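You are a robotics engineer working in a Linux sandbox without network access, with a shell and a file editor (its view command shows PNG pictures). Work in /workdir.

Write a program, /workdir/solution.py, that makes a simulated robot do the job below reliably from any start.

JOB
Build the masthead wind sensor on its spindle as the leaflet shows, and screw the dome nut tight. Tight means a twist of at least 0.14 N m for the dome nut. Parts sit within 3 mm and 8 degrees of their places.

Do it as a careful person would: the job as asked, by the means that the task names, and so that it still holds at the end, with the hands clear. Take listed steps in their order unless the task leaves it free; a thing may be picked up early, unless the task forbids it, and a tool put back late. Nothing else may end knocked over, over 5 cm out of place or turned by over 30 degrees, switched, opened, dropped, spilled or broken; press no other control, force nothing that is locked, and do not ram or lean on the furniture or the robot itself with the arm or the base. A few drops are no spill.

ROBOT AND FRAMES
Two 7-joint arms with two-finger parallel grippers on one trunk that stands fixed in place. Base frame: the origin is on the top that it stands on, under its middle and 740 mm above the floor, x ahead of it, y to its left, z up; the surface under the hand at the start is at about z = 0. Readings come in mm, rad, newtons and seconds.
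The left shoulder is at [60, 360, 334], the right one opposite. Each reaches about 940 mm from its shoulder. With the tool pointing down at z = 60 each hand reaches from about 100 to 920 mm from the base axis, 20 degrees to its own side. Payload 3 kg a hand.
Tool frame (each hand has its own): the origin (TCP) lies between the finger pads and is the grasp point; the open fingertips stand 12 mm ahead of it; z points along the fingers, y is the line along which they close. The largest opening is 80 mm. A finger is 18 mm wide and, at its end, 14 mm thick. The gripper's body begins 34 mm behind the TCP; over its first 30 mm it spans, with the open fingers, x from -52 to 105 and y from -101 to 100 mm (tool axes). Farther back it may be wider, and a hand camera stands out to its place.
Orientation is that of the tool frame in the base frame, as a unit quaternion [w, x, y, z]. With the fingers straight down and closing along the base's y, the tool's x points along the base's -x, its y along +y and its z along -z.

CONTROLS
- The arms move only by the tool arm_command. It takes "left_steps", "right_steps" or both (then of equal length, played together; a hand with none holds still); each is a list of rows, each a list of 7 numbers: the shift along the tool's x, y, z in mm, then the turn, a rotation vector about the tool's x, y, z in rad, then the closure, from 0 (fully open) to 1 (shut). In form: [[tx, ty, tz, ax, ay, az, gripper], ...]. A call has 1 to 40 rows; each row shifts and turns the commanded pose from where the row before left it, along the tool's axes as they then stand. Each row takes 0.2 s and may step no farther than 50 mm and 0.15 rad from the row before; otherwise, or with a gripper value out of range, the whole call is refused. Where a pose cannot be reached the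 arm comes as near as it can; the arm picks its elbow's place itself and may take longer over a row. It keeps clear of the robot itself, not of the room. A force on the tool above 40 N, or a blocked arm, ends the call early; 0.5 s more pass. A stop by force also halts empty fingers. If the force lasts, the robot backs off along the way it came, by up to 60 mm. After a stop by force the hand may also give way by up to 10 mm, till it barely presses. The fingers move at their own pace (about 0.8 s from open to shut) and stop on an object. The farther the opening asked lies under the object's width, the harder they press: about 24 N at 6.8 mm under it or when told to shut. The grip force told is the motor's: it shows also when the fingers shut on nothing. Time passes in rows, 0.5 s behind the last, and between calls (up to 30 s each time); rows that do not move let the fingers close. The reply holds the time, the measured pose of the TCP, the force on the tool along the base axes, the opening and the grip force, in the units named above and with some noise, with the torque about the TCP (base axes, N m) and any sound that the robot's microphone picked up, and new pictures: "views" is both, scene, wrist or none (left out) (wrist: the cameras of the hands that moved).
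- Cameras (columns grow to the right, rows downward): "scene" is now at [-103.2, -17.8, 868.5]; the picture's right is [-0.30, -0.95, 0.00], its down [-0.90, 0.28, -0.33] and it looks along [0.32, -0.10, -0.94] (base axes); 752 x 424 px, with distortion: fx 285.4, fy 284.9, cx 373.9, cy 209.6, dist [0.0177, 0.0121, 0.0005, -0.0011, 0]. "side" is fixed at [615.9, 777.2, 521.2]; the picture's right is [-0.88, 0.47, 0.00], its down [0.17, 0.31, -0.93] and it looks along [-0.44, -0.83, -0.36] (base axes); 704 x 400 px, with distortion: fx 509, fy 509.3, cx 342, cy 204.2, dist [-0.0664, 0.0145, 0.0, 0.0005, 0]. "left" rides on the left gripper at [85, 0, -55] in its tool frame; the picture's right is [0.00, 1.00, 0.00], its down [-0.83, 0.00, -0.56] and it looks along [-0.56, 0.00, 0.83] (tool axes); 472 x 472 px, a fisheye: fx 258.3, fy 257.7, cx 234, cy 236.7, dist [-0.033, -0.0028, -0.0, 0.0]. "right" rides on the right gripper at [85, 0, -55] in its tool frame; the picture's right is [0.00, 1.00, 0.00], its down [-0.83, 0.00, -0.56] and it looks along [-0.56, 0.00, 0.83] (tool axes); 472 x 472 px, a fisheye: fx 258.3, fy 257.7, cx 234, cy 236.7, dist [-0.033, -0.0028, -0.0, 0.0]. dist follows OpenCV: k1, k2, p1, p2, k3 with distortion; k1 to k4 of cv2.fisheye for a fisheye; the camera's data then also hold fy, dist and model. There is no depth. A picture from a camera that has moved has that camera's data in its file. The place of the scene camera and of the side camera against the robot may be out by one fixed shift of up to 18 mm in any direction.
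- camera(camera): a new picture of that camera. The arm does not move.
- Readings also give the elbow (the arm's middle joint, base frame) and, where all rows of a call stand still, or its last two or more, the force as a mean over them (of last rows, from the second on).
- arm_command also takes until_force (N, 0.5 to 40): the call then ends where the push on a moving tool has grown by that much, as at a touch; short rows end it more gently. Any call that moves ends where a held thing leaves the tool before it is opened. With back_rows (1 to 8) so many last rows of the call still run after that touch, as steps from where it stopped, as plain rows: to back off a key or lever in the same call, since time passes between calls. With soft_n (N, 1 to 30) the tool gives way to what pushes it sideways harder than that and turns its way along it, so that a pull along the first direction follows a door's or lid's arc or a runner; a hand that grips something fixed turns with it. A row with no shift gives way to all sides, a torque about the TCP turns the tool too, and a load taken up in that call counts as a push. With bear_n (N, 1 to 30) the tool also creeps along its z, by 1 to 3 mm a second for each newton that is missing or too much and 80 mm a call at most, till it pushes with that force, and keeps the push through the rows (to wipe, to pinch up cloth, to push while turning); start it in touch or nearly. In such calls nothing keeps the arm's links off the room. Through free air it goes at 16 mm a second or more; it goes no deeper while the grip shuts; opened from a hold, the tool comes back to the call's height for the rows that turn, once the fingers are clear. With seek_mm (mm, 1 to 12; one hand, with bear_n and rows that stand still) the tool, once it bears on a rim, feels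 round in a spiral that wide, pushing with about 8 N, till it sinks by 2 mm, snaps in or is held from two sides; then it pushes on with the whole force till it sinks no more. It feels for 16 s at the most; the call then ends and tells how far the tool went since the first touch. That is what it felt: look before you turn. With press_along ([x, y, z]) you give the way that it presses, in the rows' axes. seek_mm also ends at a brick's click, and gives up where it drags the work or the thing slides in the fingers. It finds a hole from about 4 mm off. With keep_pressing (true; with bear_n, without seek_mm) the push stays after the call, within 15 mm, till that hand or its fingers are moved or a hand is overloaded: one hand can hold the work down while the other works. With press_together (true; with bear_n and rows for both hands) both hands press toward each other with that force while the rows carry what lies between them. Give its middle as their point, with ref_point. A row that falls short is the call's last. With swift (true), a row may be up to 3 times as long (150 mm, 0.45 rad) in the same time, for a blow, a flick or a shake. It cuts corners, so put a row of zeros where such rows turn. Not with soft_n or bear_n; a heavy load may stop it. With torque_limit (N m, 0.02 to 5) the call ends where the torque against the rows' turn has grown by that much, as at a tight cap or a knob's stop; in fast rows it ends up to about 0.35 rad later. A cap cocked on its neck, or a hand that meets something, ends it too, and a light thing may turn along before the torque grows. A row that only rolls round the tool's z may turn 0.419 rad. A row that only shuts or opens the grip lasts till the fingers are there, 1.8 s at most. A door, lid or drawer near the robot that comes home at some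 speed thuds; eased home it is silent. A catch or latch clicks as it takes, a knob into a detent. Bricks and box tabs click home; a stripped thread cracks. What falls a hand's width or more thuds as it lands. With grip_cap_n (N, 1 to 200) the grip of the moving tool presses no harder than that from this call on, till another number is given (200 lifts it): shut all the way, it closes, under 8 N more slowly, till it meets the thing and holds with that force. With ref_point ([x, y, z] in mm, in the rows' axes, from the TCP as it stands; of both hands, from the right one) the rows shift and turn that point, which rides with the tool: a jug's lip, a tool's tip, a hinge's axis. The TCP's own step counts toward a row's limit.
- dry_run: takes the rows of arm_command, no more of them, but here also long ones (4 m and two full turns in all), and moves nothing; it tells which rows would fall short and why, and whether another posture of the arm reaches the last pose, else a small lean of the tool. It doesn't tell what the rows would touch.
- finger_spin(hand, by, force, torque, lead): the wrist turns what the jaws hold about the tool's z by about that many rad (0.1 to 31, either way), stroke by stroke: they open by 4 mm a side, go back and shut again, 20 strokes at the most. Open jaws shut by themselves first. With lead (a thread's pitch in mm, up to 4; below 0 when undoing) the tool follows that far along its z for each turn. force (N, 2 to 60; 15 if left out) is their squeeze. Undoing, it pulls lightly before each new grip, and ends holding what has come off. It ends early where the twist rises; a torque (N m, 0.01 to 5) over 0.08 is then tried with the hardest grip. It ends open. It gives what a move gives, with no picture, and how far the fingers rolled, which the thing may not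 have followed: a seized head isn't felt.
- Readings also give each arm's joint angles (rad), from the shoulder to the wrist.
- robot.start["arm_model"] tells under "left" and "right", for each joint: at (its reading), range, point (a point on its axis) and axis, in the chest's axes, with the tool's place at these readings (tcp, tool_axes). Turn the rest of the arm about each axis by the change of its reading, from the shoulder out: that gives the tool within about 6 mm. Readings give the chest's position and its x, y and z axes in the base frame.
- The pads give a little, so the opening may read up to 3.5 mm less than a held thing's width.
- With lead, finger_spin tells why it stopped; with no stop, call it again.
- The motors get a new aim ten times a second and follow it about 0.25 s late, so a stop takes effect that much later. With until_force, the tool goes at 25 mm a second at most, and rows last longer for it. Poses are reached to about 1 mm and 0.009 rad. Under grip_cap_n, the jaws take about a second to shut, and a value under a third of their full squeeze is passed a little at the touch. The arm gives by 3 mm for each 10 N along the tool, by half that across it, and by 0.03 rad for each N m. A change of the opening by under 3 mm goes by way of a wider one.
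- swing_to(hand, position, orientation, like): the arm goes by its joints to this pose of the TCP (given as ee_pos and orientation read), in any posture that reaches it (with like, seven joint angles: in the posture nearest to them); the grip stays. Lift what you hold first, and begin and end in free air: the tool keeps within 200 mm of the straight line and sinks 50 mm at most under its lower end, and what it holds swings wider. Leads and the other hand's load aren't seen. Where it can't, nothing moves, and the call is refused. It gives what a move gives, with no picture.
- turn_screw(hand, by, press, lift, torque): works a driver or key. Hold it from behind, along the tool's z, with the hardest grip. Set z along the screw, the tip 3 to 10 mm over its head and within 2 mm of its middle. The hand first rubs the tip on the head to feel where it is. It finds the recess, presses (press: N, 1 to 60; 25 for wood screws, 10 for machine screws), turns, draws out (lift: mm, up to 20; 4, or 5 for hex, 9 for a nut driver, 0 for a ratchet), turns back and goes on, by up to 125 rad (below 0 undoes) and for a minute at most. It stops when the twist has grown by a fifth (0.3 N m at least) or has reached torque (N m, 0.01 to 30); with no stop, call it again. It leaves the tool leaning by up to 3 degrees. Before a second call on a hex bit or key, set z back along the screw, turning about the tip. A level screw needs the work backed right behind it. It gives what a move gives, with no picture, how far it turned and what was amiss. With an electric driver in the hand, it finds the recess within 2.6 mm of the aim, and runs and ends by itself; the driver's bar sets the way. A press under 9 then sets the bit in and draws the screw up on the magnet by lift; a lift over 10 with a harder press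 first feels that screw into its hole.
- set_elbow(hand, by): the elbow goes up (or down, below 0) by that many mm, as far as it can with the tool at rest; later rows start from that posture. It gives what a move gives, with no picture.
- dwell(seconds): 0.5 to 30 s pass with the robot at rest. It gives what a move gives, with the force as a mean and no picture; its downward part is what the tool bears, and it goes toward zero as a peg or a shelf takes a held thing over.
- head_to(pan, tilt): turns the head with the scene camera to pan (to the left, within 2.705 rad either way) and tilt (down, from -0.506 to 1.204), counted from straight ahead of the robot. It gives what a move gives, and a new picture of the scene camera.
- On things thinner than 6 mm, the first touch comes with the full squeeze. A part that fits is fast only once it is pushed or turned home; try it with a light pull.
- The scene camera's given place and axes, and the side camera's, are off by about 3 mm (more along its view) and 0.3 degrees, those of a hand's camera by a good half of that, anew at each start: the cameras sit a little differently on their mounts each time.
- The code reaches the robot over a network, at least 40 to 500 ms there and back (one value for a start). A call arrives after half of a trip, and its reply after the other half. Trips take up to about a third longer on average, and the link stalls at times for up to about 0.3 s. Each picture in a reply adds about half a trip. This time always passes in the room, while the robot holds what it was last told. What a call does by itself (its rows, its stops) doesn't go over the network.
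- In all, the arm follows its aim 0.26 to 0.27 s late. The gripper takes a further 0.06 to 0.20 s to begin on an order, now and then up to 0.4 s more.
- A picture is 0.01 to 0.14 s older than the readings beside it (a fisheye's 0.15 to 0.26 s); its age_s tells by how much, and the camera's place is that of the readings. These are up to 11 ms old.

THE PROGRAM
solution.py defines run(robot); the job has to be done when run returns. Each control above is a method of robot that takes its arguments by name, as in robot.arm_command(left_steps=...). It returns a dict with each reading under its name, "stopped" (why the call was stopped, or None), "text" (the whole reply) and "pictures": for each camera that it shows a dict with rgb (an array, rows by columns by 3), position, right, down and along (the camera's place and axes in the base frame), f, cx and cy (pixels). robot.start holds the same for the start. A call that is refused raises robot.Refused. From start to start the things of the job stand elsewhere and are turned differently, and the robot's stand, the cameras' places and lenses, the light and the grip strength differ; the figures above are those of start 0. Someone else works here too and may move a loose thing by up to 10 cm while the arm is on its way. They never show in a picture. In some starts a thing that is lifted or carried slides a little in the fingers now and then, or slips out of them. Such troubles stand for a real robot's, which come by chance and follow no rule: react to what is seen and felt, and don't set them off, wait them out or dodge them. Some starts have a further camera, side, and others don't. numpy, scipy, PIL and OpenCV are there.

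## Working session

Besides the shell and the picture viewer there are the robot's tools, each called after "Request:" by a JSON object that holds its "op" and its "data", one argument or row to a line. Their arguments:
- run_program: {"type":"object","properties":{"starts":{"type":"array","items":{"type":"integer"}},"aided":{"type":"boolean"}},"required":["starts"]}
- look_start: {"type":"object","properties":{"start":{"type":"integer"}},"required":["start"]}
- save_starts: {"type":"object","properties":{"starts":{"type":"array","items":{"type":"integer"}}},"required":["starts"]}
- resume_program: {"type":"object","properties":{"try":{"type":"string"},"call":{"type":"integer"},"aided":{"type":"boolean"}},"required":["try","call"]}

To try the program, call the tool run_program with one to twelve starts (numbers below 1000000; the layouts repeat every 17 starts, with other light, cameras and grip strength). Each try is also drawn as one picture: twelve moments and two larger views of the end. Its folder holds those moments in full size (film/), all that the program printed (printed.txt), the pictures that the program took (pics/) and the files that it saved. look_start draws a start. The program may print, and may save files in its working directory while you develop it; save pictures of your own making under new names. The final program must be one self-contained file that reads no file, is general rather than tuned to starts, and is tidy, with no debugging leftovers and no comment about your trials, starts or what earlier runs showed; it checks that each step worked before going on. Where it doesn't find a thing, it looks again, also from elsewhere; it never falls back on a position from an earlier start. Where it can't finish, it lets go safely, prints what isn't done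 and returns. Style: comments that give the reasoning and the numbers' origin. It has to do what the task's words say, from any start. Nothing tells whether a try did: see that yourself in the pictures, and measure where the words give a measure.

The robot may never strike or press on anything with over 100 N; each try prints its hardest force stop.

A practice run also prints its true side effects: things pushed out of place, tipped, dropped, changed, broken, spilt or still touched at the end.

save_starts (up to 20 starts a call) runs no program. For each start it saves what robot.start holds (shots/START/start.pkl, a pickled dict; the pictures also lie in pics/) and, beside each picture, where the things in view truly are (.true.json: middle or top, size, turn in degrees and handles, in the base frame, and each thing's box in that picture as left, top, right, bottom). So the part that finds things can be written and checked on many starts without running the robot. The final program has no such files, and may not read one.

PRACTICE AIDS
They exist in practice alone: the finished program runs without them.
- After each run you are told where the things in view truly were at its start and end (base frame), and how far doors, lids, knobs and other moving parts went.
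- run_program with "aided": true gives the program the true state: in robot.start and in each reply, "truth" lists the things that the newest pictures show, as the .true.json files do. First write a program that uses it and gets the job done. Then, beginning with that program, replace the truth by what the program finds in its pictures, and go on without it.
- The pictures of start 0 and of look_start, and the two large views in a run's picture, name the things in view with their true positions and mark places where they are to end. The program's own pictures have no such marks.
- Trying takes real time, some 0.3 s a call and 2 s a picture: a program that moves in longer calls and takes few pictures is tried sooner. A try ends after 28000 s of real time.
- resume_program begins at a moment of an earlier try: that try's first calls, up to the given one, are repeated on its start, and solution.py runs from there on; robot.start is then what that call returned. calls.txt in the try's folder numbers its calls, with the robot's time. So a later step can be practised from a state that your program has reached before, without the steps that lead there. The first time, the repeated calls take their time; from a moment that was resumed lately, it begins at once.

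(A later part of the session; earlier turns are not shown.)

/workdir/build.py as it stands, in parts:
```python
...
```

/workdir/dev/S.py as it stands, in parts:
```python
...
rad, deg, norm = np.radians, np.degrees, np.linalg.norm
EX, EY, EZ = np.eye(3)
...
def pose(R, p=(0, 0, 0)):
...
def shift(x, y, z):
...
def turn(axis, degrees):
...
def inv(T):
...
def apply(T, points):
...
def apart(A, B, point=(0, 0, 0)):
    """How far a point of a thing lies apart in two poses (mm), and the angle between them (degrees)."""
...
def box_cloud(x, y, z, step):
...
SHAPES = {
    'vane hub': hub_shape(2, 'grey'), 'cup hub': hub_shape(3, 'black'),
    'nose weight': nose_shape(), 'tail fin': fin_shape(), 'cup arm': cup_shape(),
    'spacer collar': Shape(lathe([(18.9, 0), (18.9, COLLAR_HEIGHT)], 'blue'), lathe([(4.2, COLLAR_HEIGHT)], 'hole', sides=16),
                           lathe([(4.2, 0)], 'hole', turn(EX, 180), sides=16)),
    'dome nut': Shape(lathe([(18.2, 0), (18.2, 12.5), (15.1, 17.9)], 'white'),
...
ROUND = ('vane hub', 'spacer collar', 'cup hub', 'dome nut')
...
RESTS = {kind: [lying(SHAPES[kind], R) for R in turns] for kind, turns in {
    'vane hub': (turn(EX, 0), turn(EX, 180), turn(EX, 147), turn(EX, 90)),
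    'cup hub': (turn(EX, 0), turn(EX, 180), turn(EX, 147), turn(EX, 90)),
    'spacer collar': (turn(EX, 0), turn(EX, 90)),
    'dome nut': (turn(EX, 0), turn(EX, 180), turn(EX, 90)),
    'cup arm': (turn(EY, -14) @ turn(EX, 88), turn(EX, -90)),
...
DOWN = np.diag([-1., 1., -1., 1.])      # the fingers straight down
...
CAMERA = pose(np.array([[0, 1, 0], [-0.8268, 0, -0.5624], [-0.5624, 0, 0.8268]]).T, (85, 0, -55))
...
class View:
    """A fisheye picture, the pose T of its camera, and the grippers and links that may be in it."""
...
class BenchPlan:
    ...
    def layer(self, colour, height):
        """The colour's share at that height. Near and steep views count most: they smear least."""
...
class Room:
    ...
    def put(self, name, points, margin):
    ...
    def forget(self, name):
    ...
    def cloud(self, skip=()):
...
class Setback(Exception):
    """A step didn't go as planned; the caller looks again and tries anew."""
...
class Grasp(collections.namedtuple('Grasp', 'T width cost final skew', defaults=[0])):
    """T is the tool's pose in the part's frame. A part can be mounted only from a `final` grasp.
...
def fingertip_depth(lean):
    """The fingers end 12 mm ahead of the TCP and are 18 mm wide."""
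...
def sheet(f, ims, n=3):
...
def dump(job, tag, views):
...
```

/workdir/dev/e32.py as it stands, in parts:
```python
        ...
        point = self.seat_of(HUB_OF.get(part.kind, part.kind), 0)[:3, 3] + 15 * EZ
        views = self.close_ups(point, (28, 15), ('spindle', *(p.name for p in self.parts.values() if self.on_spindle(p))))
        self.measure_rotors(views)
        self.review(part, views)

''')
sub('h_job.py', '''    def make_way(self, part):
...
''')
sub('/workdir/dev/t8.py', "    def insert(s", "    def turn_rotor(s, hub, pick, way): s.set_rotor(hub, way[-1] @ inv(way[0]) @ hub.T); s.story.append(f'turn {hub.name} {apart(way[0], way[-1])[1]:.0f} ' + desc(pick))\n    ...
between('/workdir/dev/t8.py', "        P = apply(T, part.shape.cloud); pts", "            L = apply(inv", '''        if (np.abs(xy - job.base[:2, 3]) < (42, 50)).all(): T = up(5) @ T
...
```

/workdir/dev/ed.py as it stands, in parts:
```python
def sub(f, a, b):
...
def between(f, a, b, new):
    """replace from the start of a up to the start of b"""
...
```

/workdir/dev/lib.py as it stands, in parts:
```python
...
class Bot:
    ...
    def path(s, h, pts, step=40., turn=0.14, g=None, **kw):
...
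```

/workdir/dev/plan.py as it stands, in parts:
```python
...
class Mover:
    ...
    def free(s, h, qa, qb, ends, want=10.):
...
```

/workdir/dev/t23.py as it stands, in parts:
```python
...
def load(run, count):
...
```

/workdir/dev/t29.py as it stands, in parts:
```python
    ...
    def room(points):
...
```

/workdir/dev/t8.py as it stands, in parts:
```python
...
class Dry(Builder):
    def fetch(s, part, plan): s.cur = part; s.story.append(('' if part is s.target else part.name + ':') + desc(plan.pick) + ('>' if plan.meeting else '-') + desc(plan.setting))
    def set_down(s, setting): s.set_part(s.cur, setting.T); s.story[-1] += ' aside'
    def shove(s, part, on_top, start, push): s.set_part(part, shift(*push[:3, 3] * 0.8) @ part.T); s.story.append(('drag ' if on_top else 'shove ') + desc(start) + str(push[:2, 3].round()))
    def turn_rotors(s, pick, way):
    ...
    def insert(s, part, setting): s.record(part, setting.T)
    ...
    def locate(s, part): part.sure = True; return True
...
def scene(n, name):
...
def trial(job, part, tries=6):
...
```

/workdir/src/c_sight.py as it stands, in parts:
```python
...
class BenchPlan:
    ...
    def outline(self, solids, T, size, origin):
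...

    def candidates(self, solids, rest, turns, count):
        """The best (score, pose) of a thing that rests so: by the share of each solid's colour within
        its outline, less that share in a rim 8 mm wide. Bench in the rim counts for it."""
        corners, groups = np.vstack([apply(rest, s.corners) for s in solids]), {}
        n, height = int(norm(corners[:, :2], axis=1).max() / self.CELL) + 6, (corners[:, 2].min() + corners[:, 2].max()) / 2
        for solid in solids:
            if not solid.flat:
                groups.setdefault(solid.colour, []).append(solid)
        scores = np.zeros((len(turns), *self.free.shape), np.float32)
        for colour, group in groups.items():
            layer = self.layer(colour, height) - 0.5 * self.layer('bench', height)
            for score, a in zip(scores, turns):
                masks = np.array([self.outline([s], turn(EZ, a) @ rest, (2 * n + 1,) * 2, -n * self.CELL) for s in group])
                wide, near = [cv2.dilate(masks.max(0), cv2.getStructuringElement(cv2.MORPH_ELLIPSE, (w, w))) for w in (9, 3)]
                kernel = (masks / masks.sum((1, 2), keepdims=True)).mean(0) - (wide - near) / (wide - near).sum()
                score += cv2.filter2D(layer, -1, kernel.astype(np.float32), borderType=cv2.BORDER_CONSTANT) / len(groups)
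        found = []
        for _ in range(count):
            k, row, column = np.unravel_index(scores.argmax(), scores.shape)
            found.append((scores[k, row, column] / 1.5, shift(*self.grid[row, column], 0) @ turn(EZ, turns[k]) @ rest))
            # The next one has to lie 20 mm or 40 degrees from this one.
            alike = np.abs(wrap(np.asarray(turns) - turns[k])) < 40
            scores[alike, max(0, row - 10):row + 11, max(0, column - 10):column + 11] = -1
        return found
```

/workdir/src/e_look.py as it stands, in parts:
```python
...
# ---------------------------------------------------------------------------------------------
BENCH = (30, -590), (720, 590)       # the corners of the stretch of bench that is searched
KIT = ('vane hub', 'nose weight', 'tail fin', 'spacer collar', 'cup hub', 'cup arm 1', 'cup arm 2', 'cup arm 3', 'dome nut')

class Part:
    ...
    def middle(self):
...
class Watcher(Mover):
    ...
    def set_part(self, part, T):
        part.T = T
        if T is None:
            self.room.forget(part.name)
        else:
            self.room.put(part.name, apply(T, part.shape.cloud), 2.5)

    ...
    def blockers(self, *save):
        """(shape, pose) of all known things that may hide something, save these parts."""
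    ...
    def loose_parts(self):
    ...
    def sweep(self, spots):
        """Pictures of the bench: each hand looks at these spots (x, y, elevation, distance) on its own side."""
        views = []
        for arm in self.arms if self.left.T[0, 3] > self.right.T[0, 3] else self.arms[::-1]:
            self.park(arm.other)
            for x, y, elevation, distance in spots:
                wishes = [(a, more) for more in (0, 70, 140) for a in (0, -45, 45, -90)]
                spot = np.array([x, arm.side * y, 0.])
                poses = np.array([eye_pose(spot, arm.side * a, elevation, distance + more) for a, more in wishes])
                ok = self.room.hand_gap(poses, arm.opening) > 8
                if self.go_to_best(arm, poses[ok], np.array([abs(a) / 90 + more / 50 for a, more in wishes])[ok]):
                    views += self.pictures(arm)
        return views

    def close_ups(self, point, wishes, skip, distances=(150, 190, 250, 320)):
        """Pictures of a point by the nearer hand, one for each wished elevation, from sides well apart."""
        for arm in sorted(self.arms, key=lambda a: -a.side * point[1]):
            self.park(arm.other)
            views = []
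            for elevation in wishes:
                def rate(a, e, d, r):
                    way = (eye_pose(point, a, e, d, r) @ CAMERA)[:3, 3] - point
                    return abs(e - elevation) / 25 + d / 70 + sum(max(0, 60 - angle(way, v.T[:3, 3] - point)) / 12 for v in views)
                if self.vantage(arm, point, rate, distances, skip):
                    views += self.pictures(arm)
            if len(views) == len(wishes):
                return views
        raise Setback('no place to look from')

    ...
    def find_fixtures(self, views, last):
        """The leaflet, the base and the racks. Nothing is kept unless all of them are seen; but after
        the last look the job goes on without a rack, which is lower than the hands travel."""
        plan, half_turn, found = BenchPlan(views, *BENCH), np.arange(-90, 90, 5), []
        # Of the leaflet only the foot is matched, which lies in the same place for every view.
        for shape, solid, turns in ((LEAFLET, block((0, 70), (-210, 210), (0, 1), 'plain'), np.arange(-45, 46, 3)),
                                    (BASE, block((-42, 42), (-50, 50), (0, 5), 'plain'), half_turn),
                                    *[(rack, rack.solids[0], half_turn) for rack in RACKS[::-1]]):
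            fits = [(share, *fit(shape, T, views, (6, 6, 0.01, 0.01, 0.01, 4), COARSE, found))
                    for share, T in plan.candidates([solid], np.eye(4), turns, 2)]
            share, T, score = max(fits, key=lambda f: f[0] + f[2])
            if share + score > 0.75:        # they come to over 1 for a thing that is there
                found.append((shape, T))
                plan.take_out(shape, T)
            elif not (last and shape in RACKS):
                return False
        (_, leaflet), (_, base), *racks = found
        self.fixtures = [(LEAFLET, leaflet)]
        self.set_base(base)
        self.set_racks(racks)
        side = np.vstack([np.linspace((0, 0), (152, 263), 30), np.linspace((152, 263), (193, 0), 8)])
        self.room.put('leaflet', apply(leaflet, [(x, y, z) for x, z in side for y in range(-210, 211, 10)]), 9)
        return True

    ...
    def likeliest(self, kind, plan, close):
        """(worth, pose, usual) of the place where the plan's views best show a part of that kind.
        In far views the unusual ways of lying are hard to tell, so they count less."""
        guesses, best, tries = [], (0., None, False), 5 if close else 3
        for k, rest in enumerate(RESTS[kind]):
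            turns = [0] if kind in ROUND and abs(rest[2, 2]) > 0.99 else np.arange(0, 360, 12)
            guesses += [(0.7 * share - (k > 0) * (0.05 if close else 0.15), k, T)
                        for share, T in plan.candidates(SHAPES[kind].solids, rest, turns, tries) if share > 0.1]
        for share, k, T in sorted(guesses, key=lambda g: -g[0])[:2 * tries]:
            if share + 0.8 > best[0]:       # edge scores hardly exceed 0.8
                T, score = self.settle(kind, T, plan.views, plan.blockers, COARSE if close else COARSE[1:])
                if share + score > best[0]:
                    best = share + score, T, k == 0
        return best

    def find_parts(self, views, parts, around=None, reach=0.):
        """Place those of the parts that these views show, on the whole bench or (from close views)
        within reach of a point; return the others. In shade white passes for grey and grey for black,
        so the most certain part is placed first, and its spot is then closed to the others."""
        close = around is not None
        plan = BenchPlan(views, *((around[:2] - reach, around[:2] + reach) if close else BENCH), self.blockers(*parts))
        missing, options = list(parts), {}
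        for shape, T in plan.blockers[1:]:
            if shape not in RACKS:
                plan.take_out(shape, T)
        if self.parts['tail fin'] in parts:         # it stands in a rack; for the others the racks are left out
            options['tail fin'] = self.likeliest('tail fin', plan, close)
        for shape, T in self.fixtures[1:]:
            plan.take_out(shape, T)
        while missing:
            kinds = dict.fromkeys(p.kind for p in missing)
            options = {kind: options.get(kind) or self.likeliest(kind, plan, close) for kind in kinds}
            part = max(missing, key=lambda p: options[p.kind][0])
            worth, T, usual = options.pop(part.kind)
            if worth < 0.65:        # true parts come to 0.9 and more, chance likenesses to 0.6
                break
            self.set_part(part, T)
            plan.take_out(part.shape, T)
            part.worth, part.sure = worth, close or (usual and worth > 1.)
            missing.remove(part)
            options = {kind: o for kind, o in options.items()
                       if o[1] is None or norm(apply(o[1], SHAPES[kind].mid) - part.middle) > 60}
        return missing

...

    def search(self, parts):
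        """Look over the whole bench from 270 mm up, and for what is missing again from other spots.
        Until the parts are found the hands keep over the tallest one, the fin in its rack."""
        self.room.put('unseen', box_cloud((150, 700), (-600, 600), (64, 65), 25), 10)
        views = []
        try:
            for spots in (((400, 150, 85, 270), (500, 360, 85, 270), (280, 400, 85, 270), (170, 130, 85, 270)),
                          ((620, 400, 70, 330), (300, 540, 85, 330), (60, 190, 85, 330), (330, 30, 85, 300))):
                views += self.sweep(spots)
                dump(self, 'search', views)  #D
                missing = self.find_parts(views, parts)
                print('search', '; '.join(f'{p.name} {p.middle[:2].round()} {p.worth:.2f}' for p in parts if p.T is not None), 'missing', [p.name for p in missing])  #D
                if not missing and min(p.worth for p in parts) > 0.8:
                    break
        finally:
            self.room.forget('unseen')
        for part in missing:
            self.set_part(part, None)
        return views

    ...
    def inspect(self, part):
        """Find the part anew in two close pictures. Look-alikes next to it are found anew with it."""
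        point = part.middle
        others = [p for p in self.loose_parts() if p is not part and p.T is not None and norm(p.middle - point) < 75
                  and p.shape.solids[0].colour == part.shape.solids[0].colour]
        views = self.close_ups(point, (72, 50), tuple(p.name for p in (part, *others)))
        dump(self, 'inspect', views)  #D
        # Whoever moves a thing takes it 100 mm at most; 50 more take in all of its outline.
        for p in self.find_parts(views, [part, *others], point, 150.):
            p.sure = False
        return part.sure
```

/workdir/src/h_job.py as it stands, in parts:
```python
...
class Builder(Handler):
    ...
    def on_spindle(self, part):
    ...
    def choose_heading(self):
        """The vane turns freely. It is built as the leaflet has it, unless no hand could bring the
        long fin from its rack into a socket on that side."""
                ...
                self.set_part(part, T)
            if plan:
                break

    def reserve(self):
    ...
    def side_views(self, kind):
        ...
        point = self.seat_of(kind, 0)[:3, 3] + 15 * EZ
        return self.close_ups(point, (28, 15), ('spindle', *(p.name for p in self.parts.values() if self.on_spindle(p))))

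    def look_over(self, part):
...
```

```bash
cd /workdir
cp -r src dev/keep/src_drag && rm -rf src && cp -r dev/keep/src_v4 src && python3 build.py && cat dev/ed.py dev/t4.py dev/fake.py dev/sv.py; ls dev; cat src/b_shapes.py
```

```text
def sub(f, a, b):
    f = '/workdir/src/' + f if '/' not in f else f
    s = open(f).read(); assert s.count(a) == 1, (f, s.count(a), a); open(f, 'w').write(s.replace(a, b))
def between(f, a, b, new):
    """replace from the start of a up to the start of b"""
    f = '/workdir/src/' + f if '/' not in f else f
    s = open(f).read(); i = s.index(a); j = s.index(b, i) if b else len(s); open(f, 'w').write(s[:i] + new + s[j:])
import sys; sys.path.insert(0, '/workdir/dev')
from fake import *
class R:
    def __init__(s, st): s.start = st
def setup(n):
    st = load_start(n); job = Builder(R(st)); truth_survey(job, st['truth'])
    base, fix, things = pickle.load(open('/workdir/dev/fix.pkl', 'rb'))[n]
    job.room.things.update(things); job.room.merged = {}; job.fixtures = list(zip([LEAFLET] + RACKS[::-1], fix)); job.set_racks([(RACKS[1], job.base @ shift(-20, -270, 0)), (RACKS[0], job.base @ shift(-60, 260, 0))])
    if n == 4: job.set_part(job.parts['nose weight'], unkeep('/workdir/runs/021_start38/insp_noseweight.pkl')['T'])
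    for a in job.arms: a.q = REST.copy(); a.T = a.aim = a.fk(REST)[0]
    return job
def why(job, part, grasps=None, place=None, rise=HOVER, top=8):
    place = part.T if place is None else place
    rows = []
    for g in grasps or grasps_of(part.kind):
        T = place @ g.T
        if T[2, 2] > -0.5: continue
        gaps = {}
        for name in job.room.things:
            if name == part.name: continue
            others = tuple(k for k in job.room.things if k != name)
            gaps[name] = min(job.room.hand_gap(up(h) @ T, g.opening, others, 8.)[0] for h in (0, rise / 2, rise))
        w = min(gaps, key=gaps.get); rows.append((gaps[w], w, T, g))
    rows.sort(key=lambda r: -r[0])
    print(part.name, len(rows), collections.Counter((r[1] if r[0] <= -2 else 'free') for r in rows))
    for gp, w, T, g in rows[:top]:
        s = f'  gap {gp:.1f} {w} z={T[:3,2].round(2)} x={T[:3,0].round(2)} final={g.final} w={g.width:.0f} skew={g.skew}'
        if gp > -2:
            for arm in job.arms:
                G = up(rise) @ T; seeds = np.vstack([arm.q, SEEDS])
                q, miss = arm.ik(np.repeat(G[None], len(seeds), 0), seeds, 28, 0.4); ok = miss < 2e-3
                if not ok.any(): s += f'\n      {arm.name}: no ik'; continue
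                q = q[ok]; sl = arm.slack(q); ag = job.arm_gap(arm, q, True); k = np.argmax(np.minimum(sl * 25, ag))
                s += f'\n      {arm.name}: q={q[k]} slack {sl[k]:.2f} armgap {ag[k]:.0f} stroke {job.stroke(arm, q[k], T) is not None} follow {arm.follow(q[k], [T]) is not None} ' + ' '.join(f'{a}={b}' for a, b in terms(job, arm, q[k]).items() if a == 'pair' or b < 12)
        print(s)
def terms(job, arm, q):
    C, r, n = arm.balls(q), arm.radius, arm.link_balls
    O = arm.other.balls(REST)[0]; D = norm(C[0][:, None] - O, axis=-1) - r[:, None] - arm.other.radius
    return dict(room_up=job.room.ball_gap(C[:, 2:8], r[2:8] + 6, (arm.name + ' foot',))[0].round(), room_low=job.room.ball_gap(C[:, 8:n], r[8:n] + 3)[0].round(),
                own=((norm(C[:, 12:, None] - C[:, None, :4], axis=-1) - r[12:, None] - r[:4]).min() - 10).round(), other=(D.min() - 15).round(), pair=tuple(map(int, np.unravel_index(D.argmin(), D.shape))))
if __name__ == '__main__':
    job = setup(int(sys.argv[1]))
    for n in sys.argv[2:]: why(job, job.parts[n])
"""kinematic stand-in for the robot, for planning tests"""
import sys; sys.path.insert(0, '/workdir/dev')
from S import *
import json
def load_start(n):
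    st = pickle.load(open(f'/workdir/shots/{n}/start.pkl', 'rb'))
    things = {}
    for cam in ('scene', 'side', 'left', 'right'):
        f = f'/workdir/shots/{n}/pics/000_{cam}.true.json'
        if os.path.exists(f):
            for t in json.load(open(f))['things']: things[(t['name'], tuple(t['centre']))] = t
    st['truth'] = list(things.values())
    return st
if __name__ == '__main__':
    for n in range(17):
        st = load_start(n); print(n, len(st['truth']), st['left_ee_pos'], st['right_ee_pos'], st['chest position'], [(t['name'], t['centre'], t['tilt'], t['foot_top_z']) for t in st['truth'] if (t['name'], t['tilt']) not in (('cup arm', 88), ('nose weight', 16), ('nose weight', 17), ('tail fin', 2)) and (t['tilt'] or t['foot_top_z'][0])])
import sys; sys.path.insert(0, '/workdir/dev')
from fake import *
import glob
def survey_data(n):
    d = unkeep(glob.glob(f'/workdir/runs/01[89]_start{n + 17}/survey.pkl')[0]); return d['vs'], load_start(n)['truth']
S.py
__pycache__
aid.py
bundle.py
col.py
core.py
dims.py
e1.py
e2.py
e3.py
e31.py
e32.py
e33.py
e34.py
e35.py
ed.py
fail_1_0_dome1.pkl
fail_2_3_dome1.pkl
fail_3_0_cup 1.pkl
fail_3_0_cup 2.pkl
fail_3_1_dome2.pkl
fail_3_1_tail2.pkl
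fail_3_2_cup 3.pkl
fail_42_0_spac1.pkl
fail_42_1_dome1.pkl
fail_43_11_cup 0.pkl
fail_44_3_dome2.pkl
fake.py
fix.pkl
h.py
keep
kin.py
lg.sh
lib.py
moved_0_102.pkl
moved_1_110.pkl
moved_1_152.pkl
moved_1_186.pkl
moved_1_78.pkl
moved_2_16.pkl
plan.py
solution_debug_030.py
solution_final_030.py
sv.py
t1.py
t10.py
t11.py
t12.py
t13.py
t14.py
t15.py
t16.py
t17.py
t18.py
t2.py
t20.py
t21.py
t22.py
t23.py
t24.py
t25.py
t26.py
t27.py
t28.py
t29.py
t3.py
t4.py
t5.py
t6.py
t7.py
t8.py
t9.py
vis.py
# ---------------------------------------------------------------------------------------------
# Shapes: each thing is a few convex solids. Their edges are fitted to the pictures, and points
# on their skins are what the hands keep clear of.
# ---------------------------------------------------------------------------------------------
class Solid:
    """A convex solid lofted through rings of points. One ring alone is an outline on a face."""

    def __init__(self, rings, colour=None, crease=25):
        rings = np.asarray(rings, float)
        count, after = rings.shape[1], np.roll(rings, -1, 1)
        self.rings, self.colour, self.crease = rings, colour, crease
        self.corners, self.flat = rings.reshape(-1, 3), len(rings) == 1
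        mid = self.corners.mean(0)
        cap = unit(np.cross(rings[0] - rings[0].mean(0), after[0] - rings[0].mean(0)).sum(0))
        if self.flat:
            a, b = rings[0], after[0]
            n1 = n2 = np.tile(cap, (count, 1))
            outward = unit(np.cross(b - a, cap))
        else:
            side = unit(np.cross(after[1:] - rings[:-1], rings[1:] - after[:-1]))
            side *= np.sign(((rings[:-1] - mid) * side).sum(-1))[..., None]
            cap = cap * np.sign((rings[0, 0] - mid) @ cap)
            faces = np.concatenate([np.tile(cap, (1, count, 1)), side, np.tile(-cap, (1, count, 1))])
            a, b, n1, n2 = [np.concatenate(pair).reshape(-1, 3) for pair in (
                (rings, rings[:-1]), (after, rings[1:]), (faces[:-1], side), (faces[1:], np.roll(side, 1, 1)))]
            outward = unit(n1 + n2)
            self.normals = np.vstack([side.reshape(-1, 3), cap, -cap])
            self.offsets = (self.normals * np.vstack([rings[:-1].reshape(-1, 3), rings[0, 0], rings[-1, 0]])).sum(1)
            self.mid, self.reach = mid, norm(self.corners - mid, axis=1).max()
        # A sample every 1.5 mm is one every 3 px in a close picture.
        length = norm(b - a, axis=1)
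        n = np.maximum(1, np.round(length / 1.5)).astype(int)
        i = np.repeat(np.arange(len(n)), n)
        along = (np.arange(len(i)) - np.repeat(np.cumsum(n) - n, n) + 0.5) / n[i]
        sharp = self.flat | ((n1 * n2).sum(1) < np.cos(rad(crease)))
        self.samples = (a[i] + (b - a)[i] * along[:, None], ((b - a) / n[:, None])[i], n1[i], n2[i], outward[i],
                        sharp[i], np.full(len(i), self.flat and colour == 'hole'))

    def moved(self, T):
        return Solid(apply(T, self.rings), self.colour, self.crease)

    def hides(self, eye, points):
        """For which points the line of sight passes through the solid."""
        hidden = np.zeros(len(points), bool)
        if self.flat:
            return hidden
        near = np.flatnonzero(norm(np.cross(unit(points - eye), self.mid - eye), axis=1) < self.reach)
        a = points[near] @ self.normals.T - self.offsets + 0.05
        b = self.normals @ eye - self.offsets + 0.05
        t = a / (a - b + 1e-12)
        enter = np.where((a > 0) & (b <= 0), t, 0).max(1, initial=0)
        leave = np.where((a <= 0) & (b > 0), t, 1).min(1, initial=1)
        hidden[near] = (enter < leave) & ~((a > 0) & (b > 0)).any(1)
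        return hidden


def block(x, y, z, colour):
    return Solid([[(x[0], y[0], h), (x[1], y[0], h), (x[1], y[1], h), (x[0], y[1], h)] for h in z], colour)


def lathe(profile, colour, T=np.eye(4), sides=36, crease=25):
    a = np.arange(sides) * 2 * np.pi / sides
    return Solid(apply(T, [np.c_[r * np.cos(a), r * np.sin(a), np.full(sides, h)] for r, h in profile]), colour, crease)


class Shape:
    """A thing: its solids, the samples along their edges, and a cloud with a point every 3 mm."""

    def __init__(self, *solids):
        self.solids = solids
        self.points, self.step, self.n1, self.n2, self.outward, self.sharp, self.hole = [
            np.concatenate(c) for c in zip(*(s.samples for s in solids))]
        self.owner = np.concatenate([np.full(len(s.samples[0]), i) for i, s in enumerate(solids)])
        self.corners = np.vstack([s.corners for s in solids])
        self.mid = (self.corners.min(0) + self.corners.max(0)) / 2
        skin = np.vstack([self.corners, self.points])
        self.cloud = skin[np.unique(np.round(skin / 3), axis=0, return_index=True)[1]]

    def edges_seen(self, eye):
        """The samples on the contour, and on creases whose two faces both show."""
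        to_eye = unit(eye - self.points)
        f1, f2 = (self.n1 * to_eye).sum(1), (self.n2 * to_eye).sum(1)
        i = np.flatnonzero(((f1 > 0) != (f2 > 0)) | (self.sharp & (f1 > 0.15) & (f2 > 0.15)))
        for k, solid in enumerate(self.solids):
            i = i[(self.owner[i] == k) | ~solid.hides(eye, self.points[i])]
        return i


# The kit's sizes, measured in close pictures. A round part has its origin in the middle of its
# underside. A pegged part has it at the root of its peg, with x along its bar and z up, so that
# it is seated when its origin lies in the mouth of a socket.
HUB_RADIUS, HUB_DECK, HUB_HEIGHT, COLLAR_HEIGHT = 21.5, 19.7, 28.8, 16.
SOCKET_RADIUS = 13.7          # from the spindle to the middle of a socket
PEG_LENGTH = 14.
BAR_AXIS = np.array([0, 0, 3.6])        # a point on the middle line of a pegged part's bar
HOUSING_TOP, SPINDLE_TOP = 62., 148.
CUP_MIDDLE = np.array([42.75, 3.85, 4.1])
CUP_RADIUS = 19.


def hub_shape(sockets, colour):
    mouth = [(SOCKET_RADIUS + x, y, HUB_DECK) for x, y in ((-5.8, -4.9), (5.8, -4.9), (5.8, 4.9), (-5.8, 4.9))]
    return Shape(lathe([(HUB_RADIUS, 0), (HUB_RADIUS, HUB_DECK)], colour),
                 lathe([(7.7, HUB_DECK), (7.7, HUB_HEIGHT)], colour, sides=24),
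                 lathe([(4.2, HUB_HEIGHT)], 'hole', sides=16), lathe([(4.6, 0)], 'hole', turn(EX, 180), sides=16),
                 *[Solid([apply(turn(EZ, 360 * k / sockets), mouth)], 'hole') for k in range(sockets)])


def cup_shape():
    T = shift(*CUP_MIDDLE) @ turn(EX, -90)      # the cup opens toward the part's y
    a = rad([84, 70, 56, 42, 28, 14, 0])
    return Shape(block((-4.4, 24.5), (-3.6, 3.6), (0, 7.7), 'black'), block((-4.4, 4.4), (-3.6, 3.6), (-14, 0), 'black'),
                 lathe(CUP_RADIUS * np.c_[np.cos(a), -np.sin(a)], 'black', T, sides=30), lathe([(17.3, 0)], 'hole', T))


def nose_shape():
    bullet = [(7.2, 25.9), (7.3, 28.4), (7.2, 40.2), (4.5, 46.9), (1.7, 52.3)]
    return Shape(block((-4.4, 25.9), (-4, 4), (0, 7.2), 'grey'), block((-4.4, 4.4), (-4, 4), (-14.4, 0), 'grey'),
                 lathe(bullet, 'yellow', shift(0, 0, 3.5) @ turn(EY, 90), sides=20, crease=50))


def fin_shape():
    blade = [(70.5, -2.7), (112.2, -18.6), (120.9, -18.6), (120.9, 37), (108.5, 37), (70.5, 9)]
    return Shape(block((-4.4, 76.3), (-4, 4), (0, 7), 'orange'), block((-4.4, 4.4), (-4, 4), (-14.4, 0), 'orange'),
                 Solid([[(x, y, z) for x, z in blade] for y in (-1.2, 1.2)], 'orange'))


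SHAPES = {
    'vane hub': hub_shape(2, 'grey'), 'cup hub': hub_shape(3, 'black'),
    'nose weight': nose_shape(), 'tail fin': fin_shape(), 'cup arm': cup_shape(),
    'spacer collar': Shape(lathe([(18.9, 0), (18.9, COLLAR_HEIGHT)], 'blue'), lathe([(4.2, COLLAR_HEIGHT)], 'hole', sides=16),
                           lathe([(4.2, 0)], 'hole', turn(EX, 180), sides=16)),
    'dome nut': Shape(lathe([(18.2, 0), (18.2, 12.5), (15.1, 17.9)], 'white'),
                      lathe([(4.2, 0)], 'hole', turn(EX, 180), sides=16)),
}
ROUND = ('vane hub', 'spacer collar', 'cup hub', 'dome nut')
SOCKETS = {'vane hub': 2, 'cup hub': 3}
BASE = Shape(Solid([[(x, y, 4.7) for x, y in ((-42, -50), (42, -50), (42, 50), (-42, 50))]]),
             lathe([(18.2, 36.5), (19.2, 37.5), (19.2, HOUSING_TOP - 1.8), (17.7, HOUSING_TOP - 0.3)], 'white', crease=60),
             lathe([(3.95, HOUSING_TOP), (3.95, SPINDLE_TOP - 1.5), (3.1, SPINDLE_TOP - 0.2)], 'grey', sides=20, crease=80))
# The two wooden racks, and the leaflet: a 420 mm wide sheet that leans back by 30 degrees on its prop.
RACKS = [Shape(block((-11, 11), (-half, half), (0, 26), 'wood')) for half in (50, 78)]
LEAFLET = Shape(Solid([[(0, y, 0), (193, y, 0), (152, y, 263)] for y in (-210, 210)], 'paper'))


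def lying(shape, R):
    """The pose in which a shape, turned by R, rests on the bench with its middle over the origin."""
    return shift(*-apply(R, shape.mid)[:2], -apply(R, shape.corners)[:, 2].min()) @ R


# The ways in which each part comes to rest, the usual one first. The fin's is in its rack.
RESTS = {kind: [lying(SHAPES[kind], R) for R in turns] for kind, turns in {
    'vane hub': (turn(EX, 0), turn(EX, 180), turn(EX, 147), turn(EX, 90)),
    'cup hub': (turn(EX, 0), turn(EX, 180), turn(EX, 147), turn(EX, 90)),
    'spacer collar': (turn(EX, 0), turn(EX, 90)),
    'dome nut': (turn(EX, 0), turn(EX, 180), turn(EX, 90)),
    'cup arm': (turn(EY, -14) @ turn(EX, 88), turn(EX, -90)),
    'nose weight': (turn(EY, 16.5), turn(EY, -1) @ turn(EX, 79), turn(EY, -1) @ turn(EX, -79)),
    'tail fin': (turn(EY, 2.3), turn(EX, 90), turn(EX, -90))}.items()}
RESTS['tail fin'][0][2, 3] = 26.7


def laid_flat(kind, T):
    """Pose T, put into the way of resting that is nearest to it."""
    mid, upright = SHAPES[kind].mid, T[2, :3]
    if kind in ROUND:       # only the slant of its axis counts
        rest = min(RESTS[kind], key=lambda R: abs(R[2, 2] - upright[2]))
        upright = np.r_[unit(upright[:2] + 1e-9) * norm(rest[2, :2]), rest[2, 2]]
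    else:
        rest = min(RESTS[kind], key=lambda R: angle(R[2, :3], upright))
        upright = rest[2, :3]
    R = swivel(T[:3, :3] @ upright, EZ) @ pose(T[:3, :3])
    return shift(*apply(T, mid)[:2], apply(rest, mid)[2]) @ R @ shift(*-mid)


def socket_turns(kind, T):
    """Guesses for the turn of a hub, which only its sockets tell; a fit pulls in from 10 degrees."""
    return [T @ turn(EZ, a) for a in range(0, 360 // SOCKETS[kind], 20)]
```

```bash
cd /workdir && md5sum solution.py && diff -r src dev/keep/src_v4 && echo same && ls dev/keep dev/keep/src_drag
```

```text
e047758bb3abc74c4b562ba16b5185aa  solution.py
same
dev/keep:
final_v3.py
final_v4.py
probe89.py
src_drag
src_v4

dev/keep/src_drag:
a_geom.py
b_shapes.py
c_sight.py
d_arm.py
e_look.py
f_hands.py
g_carry.py
h_job.py
```

```bash
cd /workdir && python3 - <<'E'
import sys; sys.path.insert(0,'dev')
from ed import *
sub('e_look.py', """BENCH = (30, -590), (720, 590)       # the corners of the stretch of bench that is searched
""", """WORKPLACE = (30, -590), (720, 590)      # the corners of the stretch of bench in front of the robot
BENCH = (-90, -660), (735, 660)         # and of the whole bench, 15 mm inside its edges: what falls can roll anywhere
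""")
sub('e_look.py', """        if T is None:
            self.room.forget(part.name)
""", """        if T is None:
            part.sure = False
            self.room.forget(part.name)
""")
sub('e_look.py', "BenchPlan(views, *BENCH), np", "BenchPlan(views, *WORKPLACE), np")
between('e_look.py', "    def find_parts(", "        missing, options = list(parts)", '''    def find_parts(self, views, parts, area, close=False):
        """Place those of the parts that these views, far or close ones, show within the area's corners;
        return the others. In shade white passes for grey and grey for black, so the most certain
        part is placed first, and its spot is then closed to the others."""
        plan = BenchPlan(views, *area, self.blockers(*parts))
''')
between('e_look.py', "    def search(", "        self.room.put('unseen', box_cloud((150, 700)", '''    def search(self, parts):
        """Look over the workplace from 270 mm up, and for what is missing over the whole bench, from other spots.
        Until the parts are found the hands keep over the tallest one, the fin in its rack."""
''')
between('e_look.py', "            for spots in (((400, 150", "                dump(self, 'search'", '''            for area, spots in ((WORKPLACE, ((400, 150, 85, 270), (500, 360, 85, 270), (280, 400, 85, 270), (170, 130, 85, 270))),
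                                (BENCH, ((620, 400, 70, 330), (300, 540, 85, 330), (60, 190, 85, 330), (330, 30, 85, 300)))):
                views += self.sweep(spots)
''')
sub('e_look.py', "missing = self.find_parts(views, parts)", "missing = self.find_parts(views, parts, area)")
sub('e_look.py', "[part, *others], point, 150.):", "[part, *others], (point[:2] - 150, point[:2] + 150), close=True):")
sub('dev/t8.py', "def shove(s, part, on_top, start, push)", "def shove(s, part, start, push, on_top=False)")
E
python3 build.py; cat > dev/t30.py <<'E'
"""search on the saved pictures of a final-build run"""
from t8 import *
import glob
def views_of(run, lo, hi, openings):
    vs = []
    for f in sorted(glob.glob(f'/workdir/runs/{run}/pics/*.png')):
        n, cam = os.path.basename(f)[:-4].split('_')
        if lo <= int(n) <= hi:
            j = json.load(open(f[:-4] + '.json')); j['rgb'] = np.array(Image.open(f).convert('RGB'))
            M = pose(Rotation.from_matrix(np.array([j['right'], j['down'], j['along']]).T).as_matrix(), j['position'])
            vs.append(View(j, M, np.zeros(6), [(M @ inv(CAMERA), openings[cam])]))
    return vs
if __name__ == '__main__':
    job = scene(114 % 17, 'cup arm 2'); vs = views_of('054_start114', 384, 440, dict(left=46, right=0))
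    lk = job.likeliest
    def spy(kind, plan, close):
        r = lk(kind, plan, close); print('   ', kind, round(r[0], 2), None if r[1] is None else apply(r[1], SHAPES[kind].mid).round()); spy.plan = plan; return r
    job.likeliest = spy
    for area, v in ((WORKPLACE, vs[:8]), (WORKPLACE, vs), (BENCH, vs)):
        t0 = time.time(); parts = job.loose_parts(); miss = job.find_parts(v, parts, area)
        print(area, len(v), [(p.name, p.middle[:2].round(), round(p.worth, 2)) for p in parts if p not in miss], 'missing', [p.name for p in miss], round(time.time() - t0))
    plan = spy.plan
    print('chance likenesses'); [spy(k, plan, False) for k in SHAPES]
    sheet('/workdir/v/plan114.png', [np.dstack([(255 * np.clip(plan.layer(c, 8), 0, 1)).astype(np.uint8)] * 3) for c in ('bench', 'black', 'white', 'grey')], 4)
E
cd dev && python3 t30.py
```

```text
    cup arm 1.09 [471. 299.   7.]
    dome nut 1.13 [ 98. 122.   9.]
    cup arm 0.57 [  56. -144.    7.]
((30, -590), (720, 590)) 8 [('cup arm 2', array([471., 299.]), np.float64(1.09)), ('dome nut', array([ 98., 122.]), np.float64(1.13))] missing ['cup arm 3'] 3
    cup arm 1.06 [471. 300.   7.]
    dome nut 1.18 [ 98. 122.   9.]
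    cup arm 0.51 [  53. -141.    7.]
((30, -590), (720, 590)) 16 [('cup arm 2', array([471., 300.]), np.float64(1.06)), ('dome nut', array([ 98., 122.]), np.float64(1.18))] missing ['cup arm 3'] 4
    cup arm 1.15 [  41. -167.   10.]
    dome nut 1.18 [ 98. 122.   9.]
    cup arm 1.06 [471. 300.   7.]
((-90, -660), (735, 660)) 16 [('cup arm 2', array([  41., -167.]), np.float64(1.15)), ('cup arm 3', array([471., 300.]), np.float64(1.06)), ('dome nut', array([ 98., 122.]), np.float64(1.18))] missing [] 4
chance likenesses
    vane hub 0.68 [246.   2.  14.]
    cup hub 0.53 [463. 292.  14.]
    nose weight 0.6 [283.  75.   4.]
    tail fin 0.33 [249. 104.  34.]
    cup arm 0.88 [  41. -167.   10.]
    spacer collar 0.79 [  49. -157.   11.]
    dome nut 0.76 [466. 288.  12.]
```

```bash
cd /workdir && python3 - <<'E'
import sys; sys.path.insert(0,'dev')
from ed import *
sub('c_sight.py', """    def candidates(self""", '''    def has_room(self, shape, T):
        """Whether most of a thing at pose T would lie off the known things."""
        mask = self.outline(shape.solids, T, self.free.shape, self.low)
        return (mask * self.free).sum() > 0.5 * mask.sum()

    def candidates(self''')
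sub('e_look.py', "                if share + score > best[0]:\n", "                if share + score > best[0] and plan.has_room(SHAPES[kind], T):      # a fit can slide onto a neighbour\n")
sub('e_look.py', "min(p.worth for p in parts) > 0.8:", "min(p.worth for p in parts) > 0.9:")
sub('e_look.py', '''"""Pictures of a point by the nearer hand, one for each wished elevation, from sides well apart."""''',
 '''"""Pictures of a point by the nearer hand, one for each wished elevation, from sides well apart; or None."""''')
sub('e_look.py', """                return views
        raise Setback('no place to look from')
""", """                return views
        return None
""")
sub('e_look.py', """        dump(self, 'inspect', views)  #D
""", """        if views is None:
            return part.sure
        dump(self, 'inspect', views)  #D
""")
sub('h_job.py', """        return self.close_ups(point, (28, 15), ('spindle', *(p.name for p in self.parts.values() if self.on_spindle(p))))
""", """        views = self.close_ups(point, (28, 15), ('spindle', *(p.name for p in self.parts.values() if self.on_spindle(p))))
        if views is None:
            raise Setback('no place to look at the spindle from')
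        return views
""")
sub('h_job.py', """        if plan:
            self.fetch(mover, plan)
""", """        if plan and not mover.sure:
            return self.locate(mover)
        if plan:
            self.fetch(mover, plan)
""")
E
python3 build.py; grep -n "close_ups\|find_parts" src/*.py dev/t*.py exp/*.py | grep -v "def " | cut -c1-170
cat > dev/t31.py <<'E'
"""offline: parts dropped in the rear strip and the far sides"""
from t8 import *
seed, count = map(int, sys.argv[1:3]); rng = np.random.default_rng(seed)
names = ['vane hub', 'nose weight', 'spacer collar', 'cup hub', 'cup arm 3', 'cup arm 3', 'dome nut']
for it in range(count):
    n = int(rng.integers(17)); name = names[it % 7]
    if it == 0 and seed == 0: n, name = 12, 'cup arm 3'
    job = scene(n, name); part = job.parts[name]; pts, m, tree = job.room.cloud((name,))
    while True:
        xy = rng.uniform((-70, -620), (130, 620)); k = int(rng.integers(len(RESTS[part.kind]))) * (rng.random() < 0.5)
        T = shift(*xy, 0) @ turn(EZ, rng.uniform(0, 360)) @ RESTS[part.kind][k]
        if it == 0 and seed == 0: xy = np.array([41, -165.]); k = 0; T = shift(*xy, 0) @ turn(EZ, 45) @ RESTS[part.kind][0]
        inside = any(norm(xy - c) < r for c, r in (((60, 360), 80), ((60, -360), 80), ((0, 0), 50))) or (xy[0] < 60 and 264 < abs(xy[1]) < 456)
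        if tree.query(apply(T, part.shape.cloud))[0].min() > 5 and not inside: break
    job.set_part(part, T); ok, story = trial(job, part, 5)
    print('ok  ' if ok else 'FAIL', f'L{n:<2d} {name:13s} rest{k} at {xy.round()}', story, flush=True)
    if not ok: pickle.dump((n, name, T), open(f'/workdir/dev/rear_{seed}_{it}.pkl', 'wb'))
E
cd dev; (OMP_NUM_THREADS=1 timeout 400 python3 t31.py 0 14 > /tmp/r0.txt 2>&1 &); OMP_NUM_THREADS=1 timeout 400 python3 t31.py 1 14 > /tmp/r1.txt 2>&1; sleep 5; cat /tmp/r0.txt /tmp/r1.txt | cut -c1-210
```

```text
src/e_look.py:213:                missing = self.find_parts(views, parts, area)
src/e_look.py:255:        views = self.close_ups(point, (72, 50), tuple(p.name for p in (part, *others)))
src/e_look.py:260:        for p in self.find_parts(views, [part, *others], (point[:2] - 150, point[:2] + 150), close=True):
src/h_job.py:181:        views = self.close_ups(point, (28, 15), ('spindle', *(p.name for p in self.parts.values() if self.on_spindle(p))))
dev/t2.py:10:    miss=job.find_parts(vs,job.loose_parts()); out=f'{n}: {time.time()-t1:.0f}s miss {[p.name for p in miss]} worths {min(p.dbg[1] for p in job.parts.values(
dev/t30.py:20:        t0 = time.time(); parts = job.loose_parts(); miss = job.find_parts(v, parts, area)
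ok   L12 cup arm 3     rest0 at [  41. -165.] l1.5(l17 w36)>r0.4(l0 w7)  [1s]
ok   L11 nose weight   rest1 at [  93. -617.] r5.6(l30 w57)>l1.1(l0 w8)  [3s]
ok   L14 spacer collar rest0 at [  53. -144.] l1.6(l42 w38)-l0.9(l42 w38)  [1s]
ok   L16 cup hub       rest2 at [ 60. 234.] shove r26.7(l27 w0)[68.  0.] | r2.6(l33 w43)>l0.8(l0 w43)  [10s]
ok   L6  cup arm 3     rest0 at [  35. -235.] shove l33.4(l27 w0)[68.  0.] | shove l21.5(l27 w0)[68.  0.] | r2.9(l12 w36)>l0.8(l10 w7)  [4s]
ok   L8  cup arm 3     rest1 at [ -58. -203.] l3.7(l12 w9)>r0.3(l0 w7)  [1s]
ok   L15 dome nut      rest2 at [ -24. -555.] shove r46.3(l45 w0)[ 66. -18.] | r2.4(l48 w36)-r2.5(l48 w36) aside | r1.9(l48 w36)>l0.5(l0 w36)  [11s]
ok   L16 vane hub      rest0 at [ 118. -167.] r0.9(l42 w43)-r0.9(l42 w43)  [3s]
ok   L1  nose weight   rest0 at [ 18. 564.] l2.5(l4 w8)-l2.7(l4 w8) aside | l0.2(l17 w8)-l1.0(l0 w8)  [4s]
ok   L8  spacer collar rest0 at [129. 557.] l0.8(l42 w38)-l1.2(l42 w38)  [3s]
ok   L7  cup hub       rest0 at [ 116. -477.] r6.7(l25 w43)-r2.6(l25 w43) aside | r0.2(l0 w43)-r1.0(l0 w43)  [6s]
ok   L11 cup arm 3     rest0 at [-40. 586.] l2.8(l2 w36)>r0.8(l10 w7)  [1s]
ok   L15 cup arm 3     rest1 at [ 19. 534.] l3.4(l0 w22)-l3.2(l0 w22) aside | r0.7(l0 w9)>l0.6(l0 w7)  [4s]
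ok   L3  dome nut      rest0 at [ 33. 532.] l3.5(l0 w36)-l0.7(l0 w36)  [1s]
ok   L8  vane hub      rest1 at [81. 47.] l1.7(l42 w43)>r0.9(l42 w43)  [3s]
ok   L2  nose weight   rest1 at [-38. 583.] l4.4(l14 w14)>r3.2(l4 w8) aside | r1.4(l29 w8)-r1.0(l12 w8)  [12s]
ok   L8  spacer collar rest1 at [ 85. 140.] r1.4(l0 w38)-r3.0(l0 w38) aside | l1.8(l32 w38)-l0.9(l58 w38)  [17s]
ok   L15 cup hub       rest0 at [  22. -543.] r1.7(l42 w43)-r1.4(l42 w43)  [2s]
FAIL L10 cup arm 3     rest0 at [102. 467.]  Setback: no hand gets at the cup arm 3 [5s]
ok   L15 cup arm 3     rest0 at [-27. 173.] r2.2(l7 w36)>l0.6(l0 w7)  [1s]
ok   L13 dome nut      rest0 at [ 26. 489.] shove l44.2(l45 w0)[68.  0.] | shove l34.8(l45 w0)[ 66. -18.] | l7.1(l42 w36)-l2.4(l42 w36) aside | l1.1(l0 w36)-l0.2(l0 w36)  [11s]
ok   L7  vane hub      rest0 at [ 65. 520.] l1.3(l42 w43)-l0.9(l42 w43)  [1s]
FAIL L14 nose weight   rest0 at [  14. -489.]  Setback: no hand gets at the nose weight [6s]
ok   L0  spacer collar rest1 at [  92. -196.] r2.8(l32 w38)>l1.0(l42 w38)  [4s]
ok   L9  cup hub       rest0 at [ 63. -55.] l1.7(l42 w43)-l1.2(l42 w43)  [2s]
FAIL L9  cup arm 3     rest0 at [ -13. -230.] shove l40.0(l27 w0)[68.  0.] | shove l48.9(l27 w0)[-66.  18.] | shove l37.0(l27 w0)[68.  0.] | shove l27.1(l27 w0)[68.  0.] | l5.7(l24 w68)-l5.4(l24 w68) aside  [11
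ok   L2  cup arm 3     rest0 at [114. 235.] shove r15.3(l27 w0)[66. 18.] | l4.1(l14 w36)-l3.6(l14 w36) aside | l0.4(l7 w36)>r0.2(l0 w7)  [4s]
ok   L8  dome nut      rest1 at [84. 32.] l3.8(l42 w36)>r0.4(l0 w36)  [1s]
```

```bash
cd /workdir && cat > dev/t32.py <<'E'
from t8 import *
import S
base_choices = S.grasp_choices
OFF = float(sys.argv[1])
def more(kind):
    gs = base_choices(kind)
    if kind in ROUND:
        r = SHAPES[kind].solids[0].corners[:, 0].max()
        gs += [Grasp(turn(EZ, a) @ shift(s * OFF, 0, 1.8 + fingertip_depth(lean)) @ DOWN @ turn(EY, lean), 2 * r, 2, False)
               for lean in (25, 42, 50, 58, -25, -42, -50, -58) for s in [np.sign(lean)] for a in range(0, 360, 10)]
    return gs
S.grasp_choices = more
for f in sys.argv[2:]:
    n, name, T = pickle.load(open(f, 'rb')); job = scene(n, name); part = job.parts[name]; job.set_part(part, T)
    print(f, n, name, T[:2, 3].round(), round(norm(T[:2, 3] - (60, 360))), *trial(job, part, 4), flush=True)
E
cd dev; export OMP_NUM_THREADS=1; (timeout 400 python3 t32.py 6 moved_*.pkl > /tmp/r0.txt 2>&1 &); timeout 400 python3 t32.py 10 moved_*.pkl > /tmp/r1.txt 2>&1; sleep 8; cat /tmp/r0.txt /tmp/r1.txt | cut -c1-210; cat t29.py; cat ../runs/052_start102/printed.txt | uniq -c
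```

```text
moved_0_102.pkl 0 spacer collar [ 95. 263.] 103 False  Setback: no hand gets at the spacer collar [12s]
moved_1_110.pkl 14 cup hub [171. 306.] 123 False  Setback: no hand gets at the cup hub [12s]
moved_1_152.pkl 14 cup hub [ 68. 250.] 110 False  Setback: no hand gets at the cup hub [3s]
moved_1_186.pkl 15 spacer collar [152. 424.] 112 False  Setback: no hand gets at the spacer collar [9s]
moved_1_78.pkl 16 vane hub [ 63. 250.] 110 False  Setback: no hand gets at the vane hub [3s]
moved_2_16.pkl 16 vane hub [148. 279.] 119 False  Setback: no hand gets at the vane hub [14s]
moved_0_102.pkl 0 spacer collar [ 95. 263.] 103 False  Setback: no hand gets at the spacer collar [13s]
moved_1_110.pkl 14 cup hub [171. 306.] 123 True r7.1(l25 w43)-r3.9(l25 w43) aside | r0.3(l0 w43)-r1.1(l0 w43)  [11s]
moved_1_152.pkl 14 cup hub [ 68. 250.] 110 False  Setback: no hand gets at the cup hub [3s]
moved_1_186.pkl 15 spacer collar [152. 424.] 112 False  Setback: no hand gets at the spacer collar [9s]
moved_1_78.pkl 16 vane hub [ 63. 250.] 110 False  Setback: no hand gets at the vane hub [4s]
moved_2_16.pkl 16 vane hub [148. 279.] 119 True r8.0(l25 w43)-r4.1(l25 w43) aside | r0.1(l42 w43)-r0.9(l42 w43)  [10s]
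from t8 import *
np.set_printoptions(precision=2, suppress=True, linewidth=200)
for f in sys.argv[1:]:
    n, name, T = pickle.load(open(f, 'rb')); job = scene(n, name); part = job.parts[name]; job.set_part(part, T); self = job
    cloud, middle = apply(part.T, part.shape.cloud), part.middle * (1, 1, 0)
    _, margins, tree = self.room.cloud((part.name,))
    def room(points):
        d, j = tree.query(points); return (d - margins[j]).min()
    dirs = [a for a in range(0, 360, 15) if all(room(cloud + d * turn(EZ, a)[:3, 0]) > min(room(cloud), 1) - 1 for d in (8, 20, 40, SHOVE))]
    print(f, 'room', round(room(cloud), 1), 'dirs', dirs, list(job.room.things))
    holds = [Grasp(up(1.5 + fingertip_depth(lean)) @ turn(EZ, a) @ leaning(lean, flip), -10., 0, False) for a in range(-75, 91, 15) for lean in (0, 27, -27, 45, -45, 58, -58) for flip in (0, 180)]
    for a in dirs:
        for x, y in ((0, 0), (14, 0), (10, 10), (10, -10)):
            F = shift(*middle) @ turn(EZ, a) @ shift(x, y, cloud[:, 2].max()); tools = F @ np.array([g.T for g in holds])
            G = np.array([job.room.hand_gap(shift(*F[:3, 0] * d) @ tools, 0, (name,) if d else ()) for d in (0, 20, 35, 68)])
            for k in np.flatnonzero(G[0] > -2):
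                st = job.stations(part, [holds[k]], [(F, 0)])
                print('  ', a, x, y, 'hold', -75 + 15 * (k // 14), tools[k][:3, 2], G[:, k], [(desc(s), [job.stroke(s.arm, s.q, tools[k], shift(*F[:3, 0] * d) @ tools[k], s.away @ shift(*F[:3, 0] * d) @ tools[k]) is not None for d in (35, 68)]) for s in st])
      1 The vane hub is mounted.
      1 The nose weight is mounted.
      1 The tail fin is mounted.
      1 Setback: the spacer collar is not where it was
     13 Setback: no hand gets at the spacer collar
      1 Not done: mounting the spacer collar, mounting the cup hub, mounting the cup arm 1, mounting the cup arm 2, mounting the cup arm 3, mounting the dome nut, tightening the dome nut.
```

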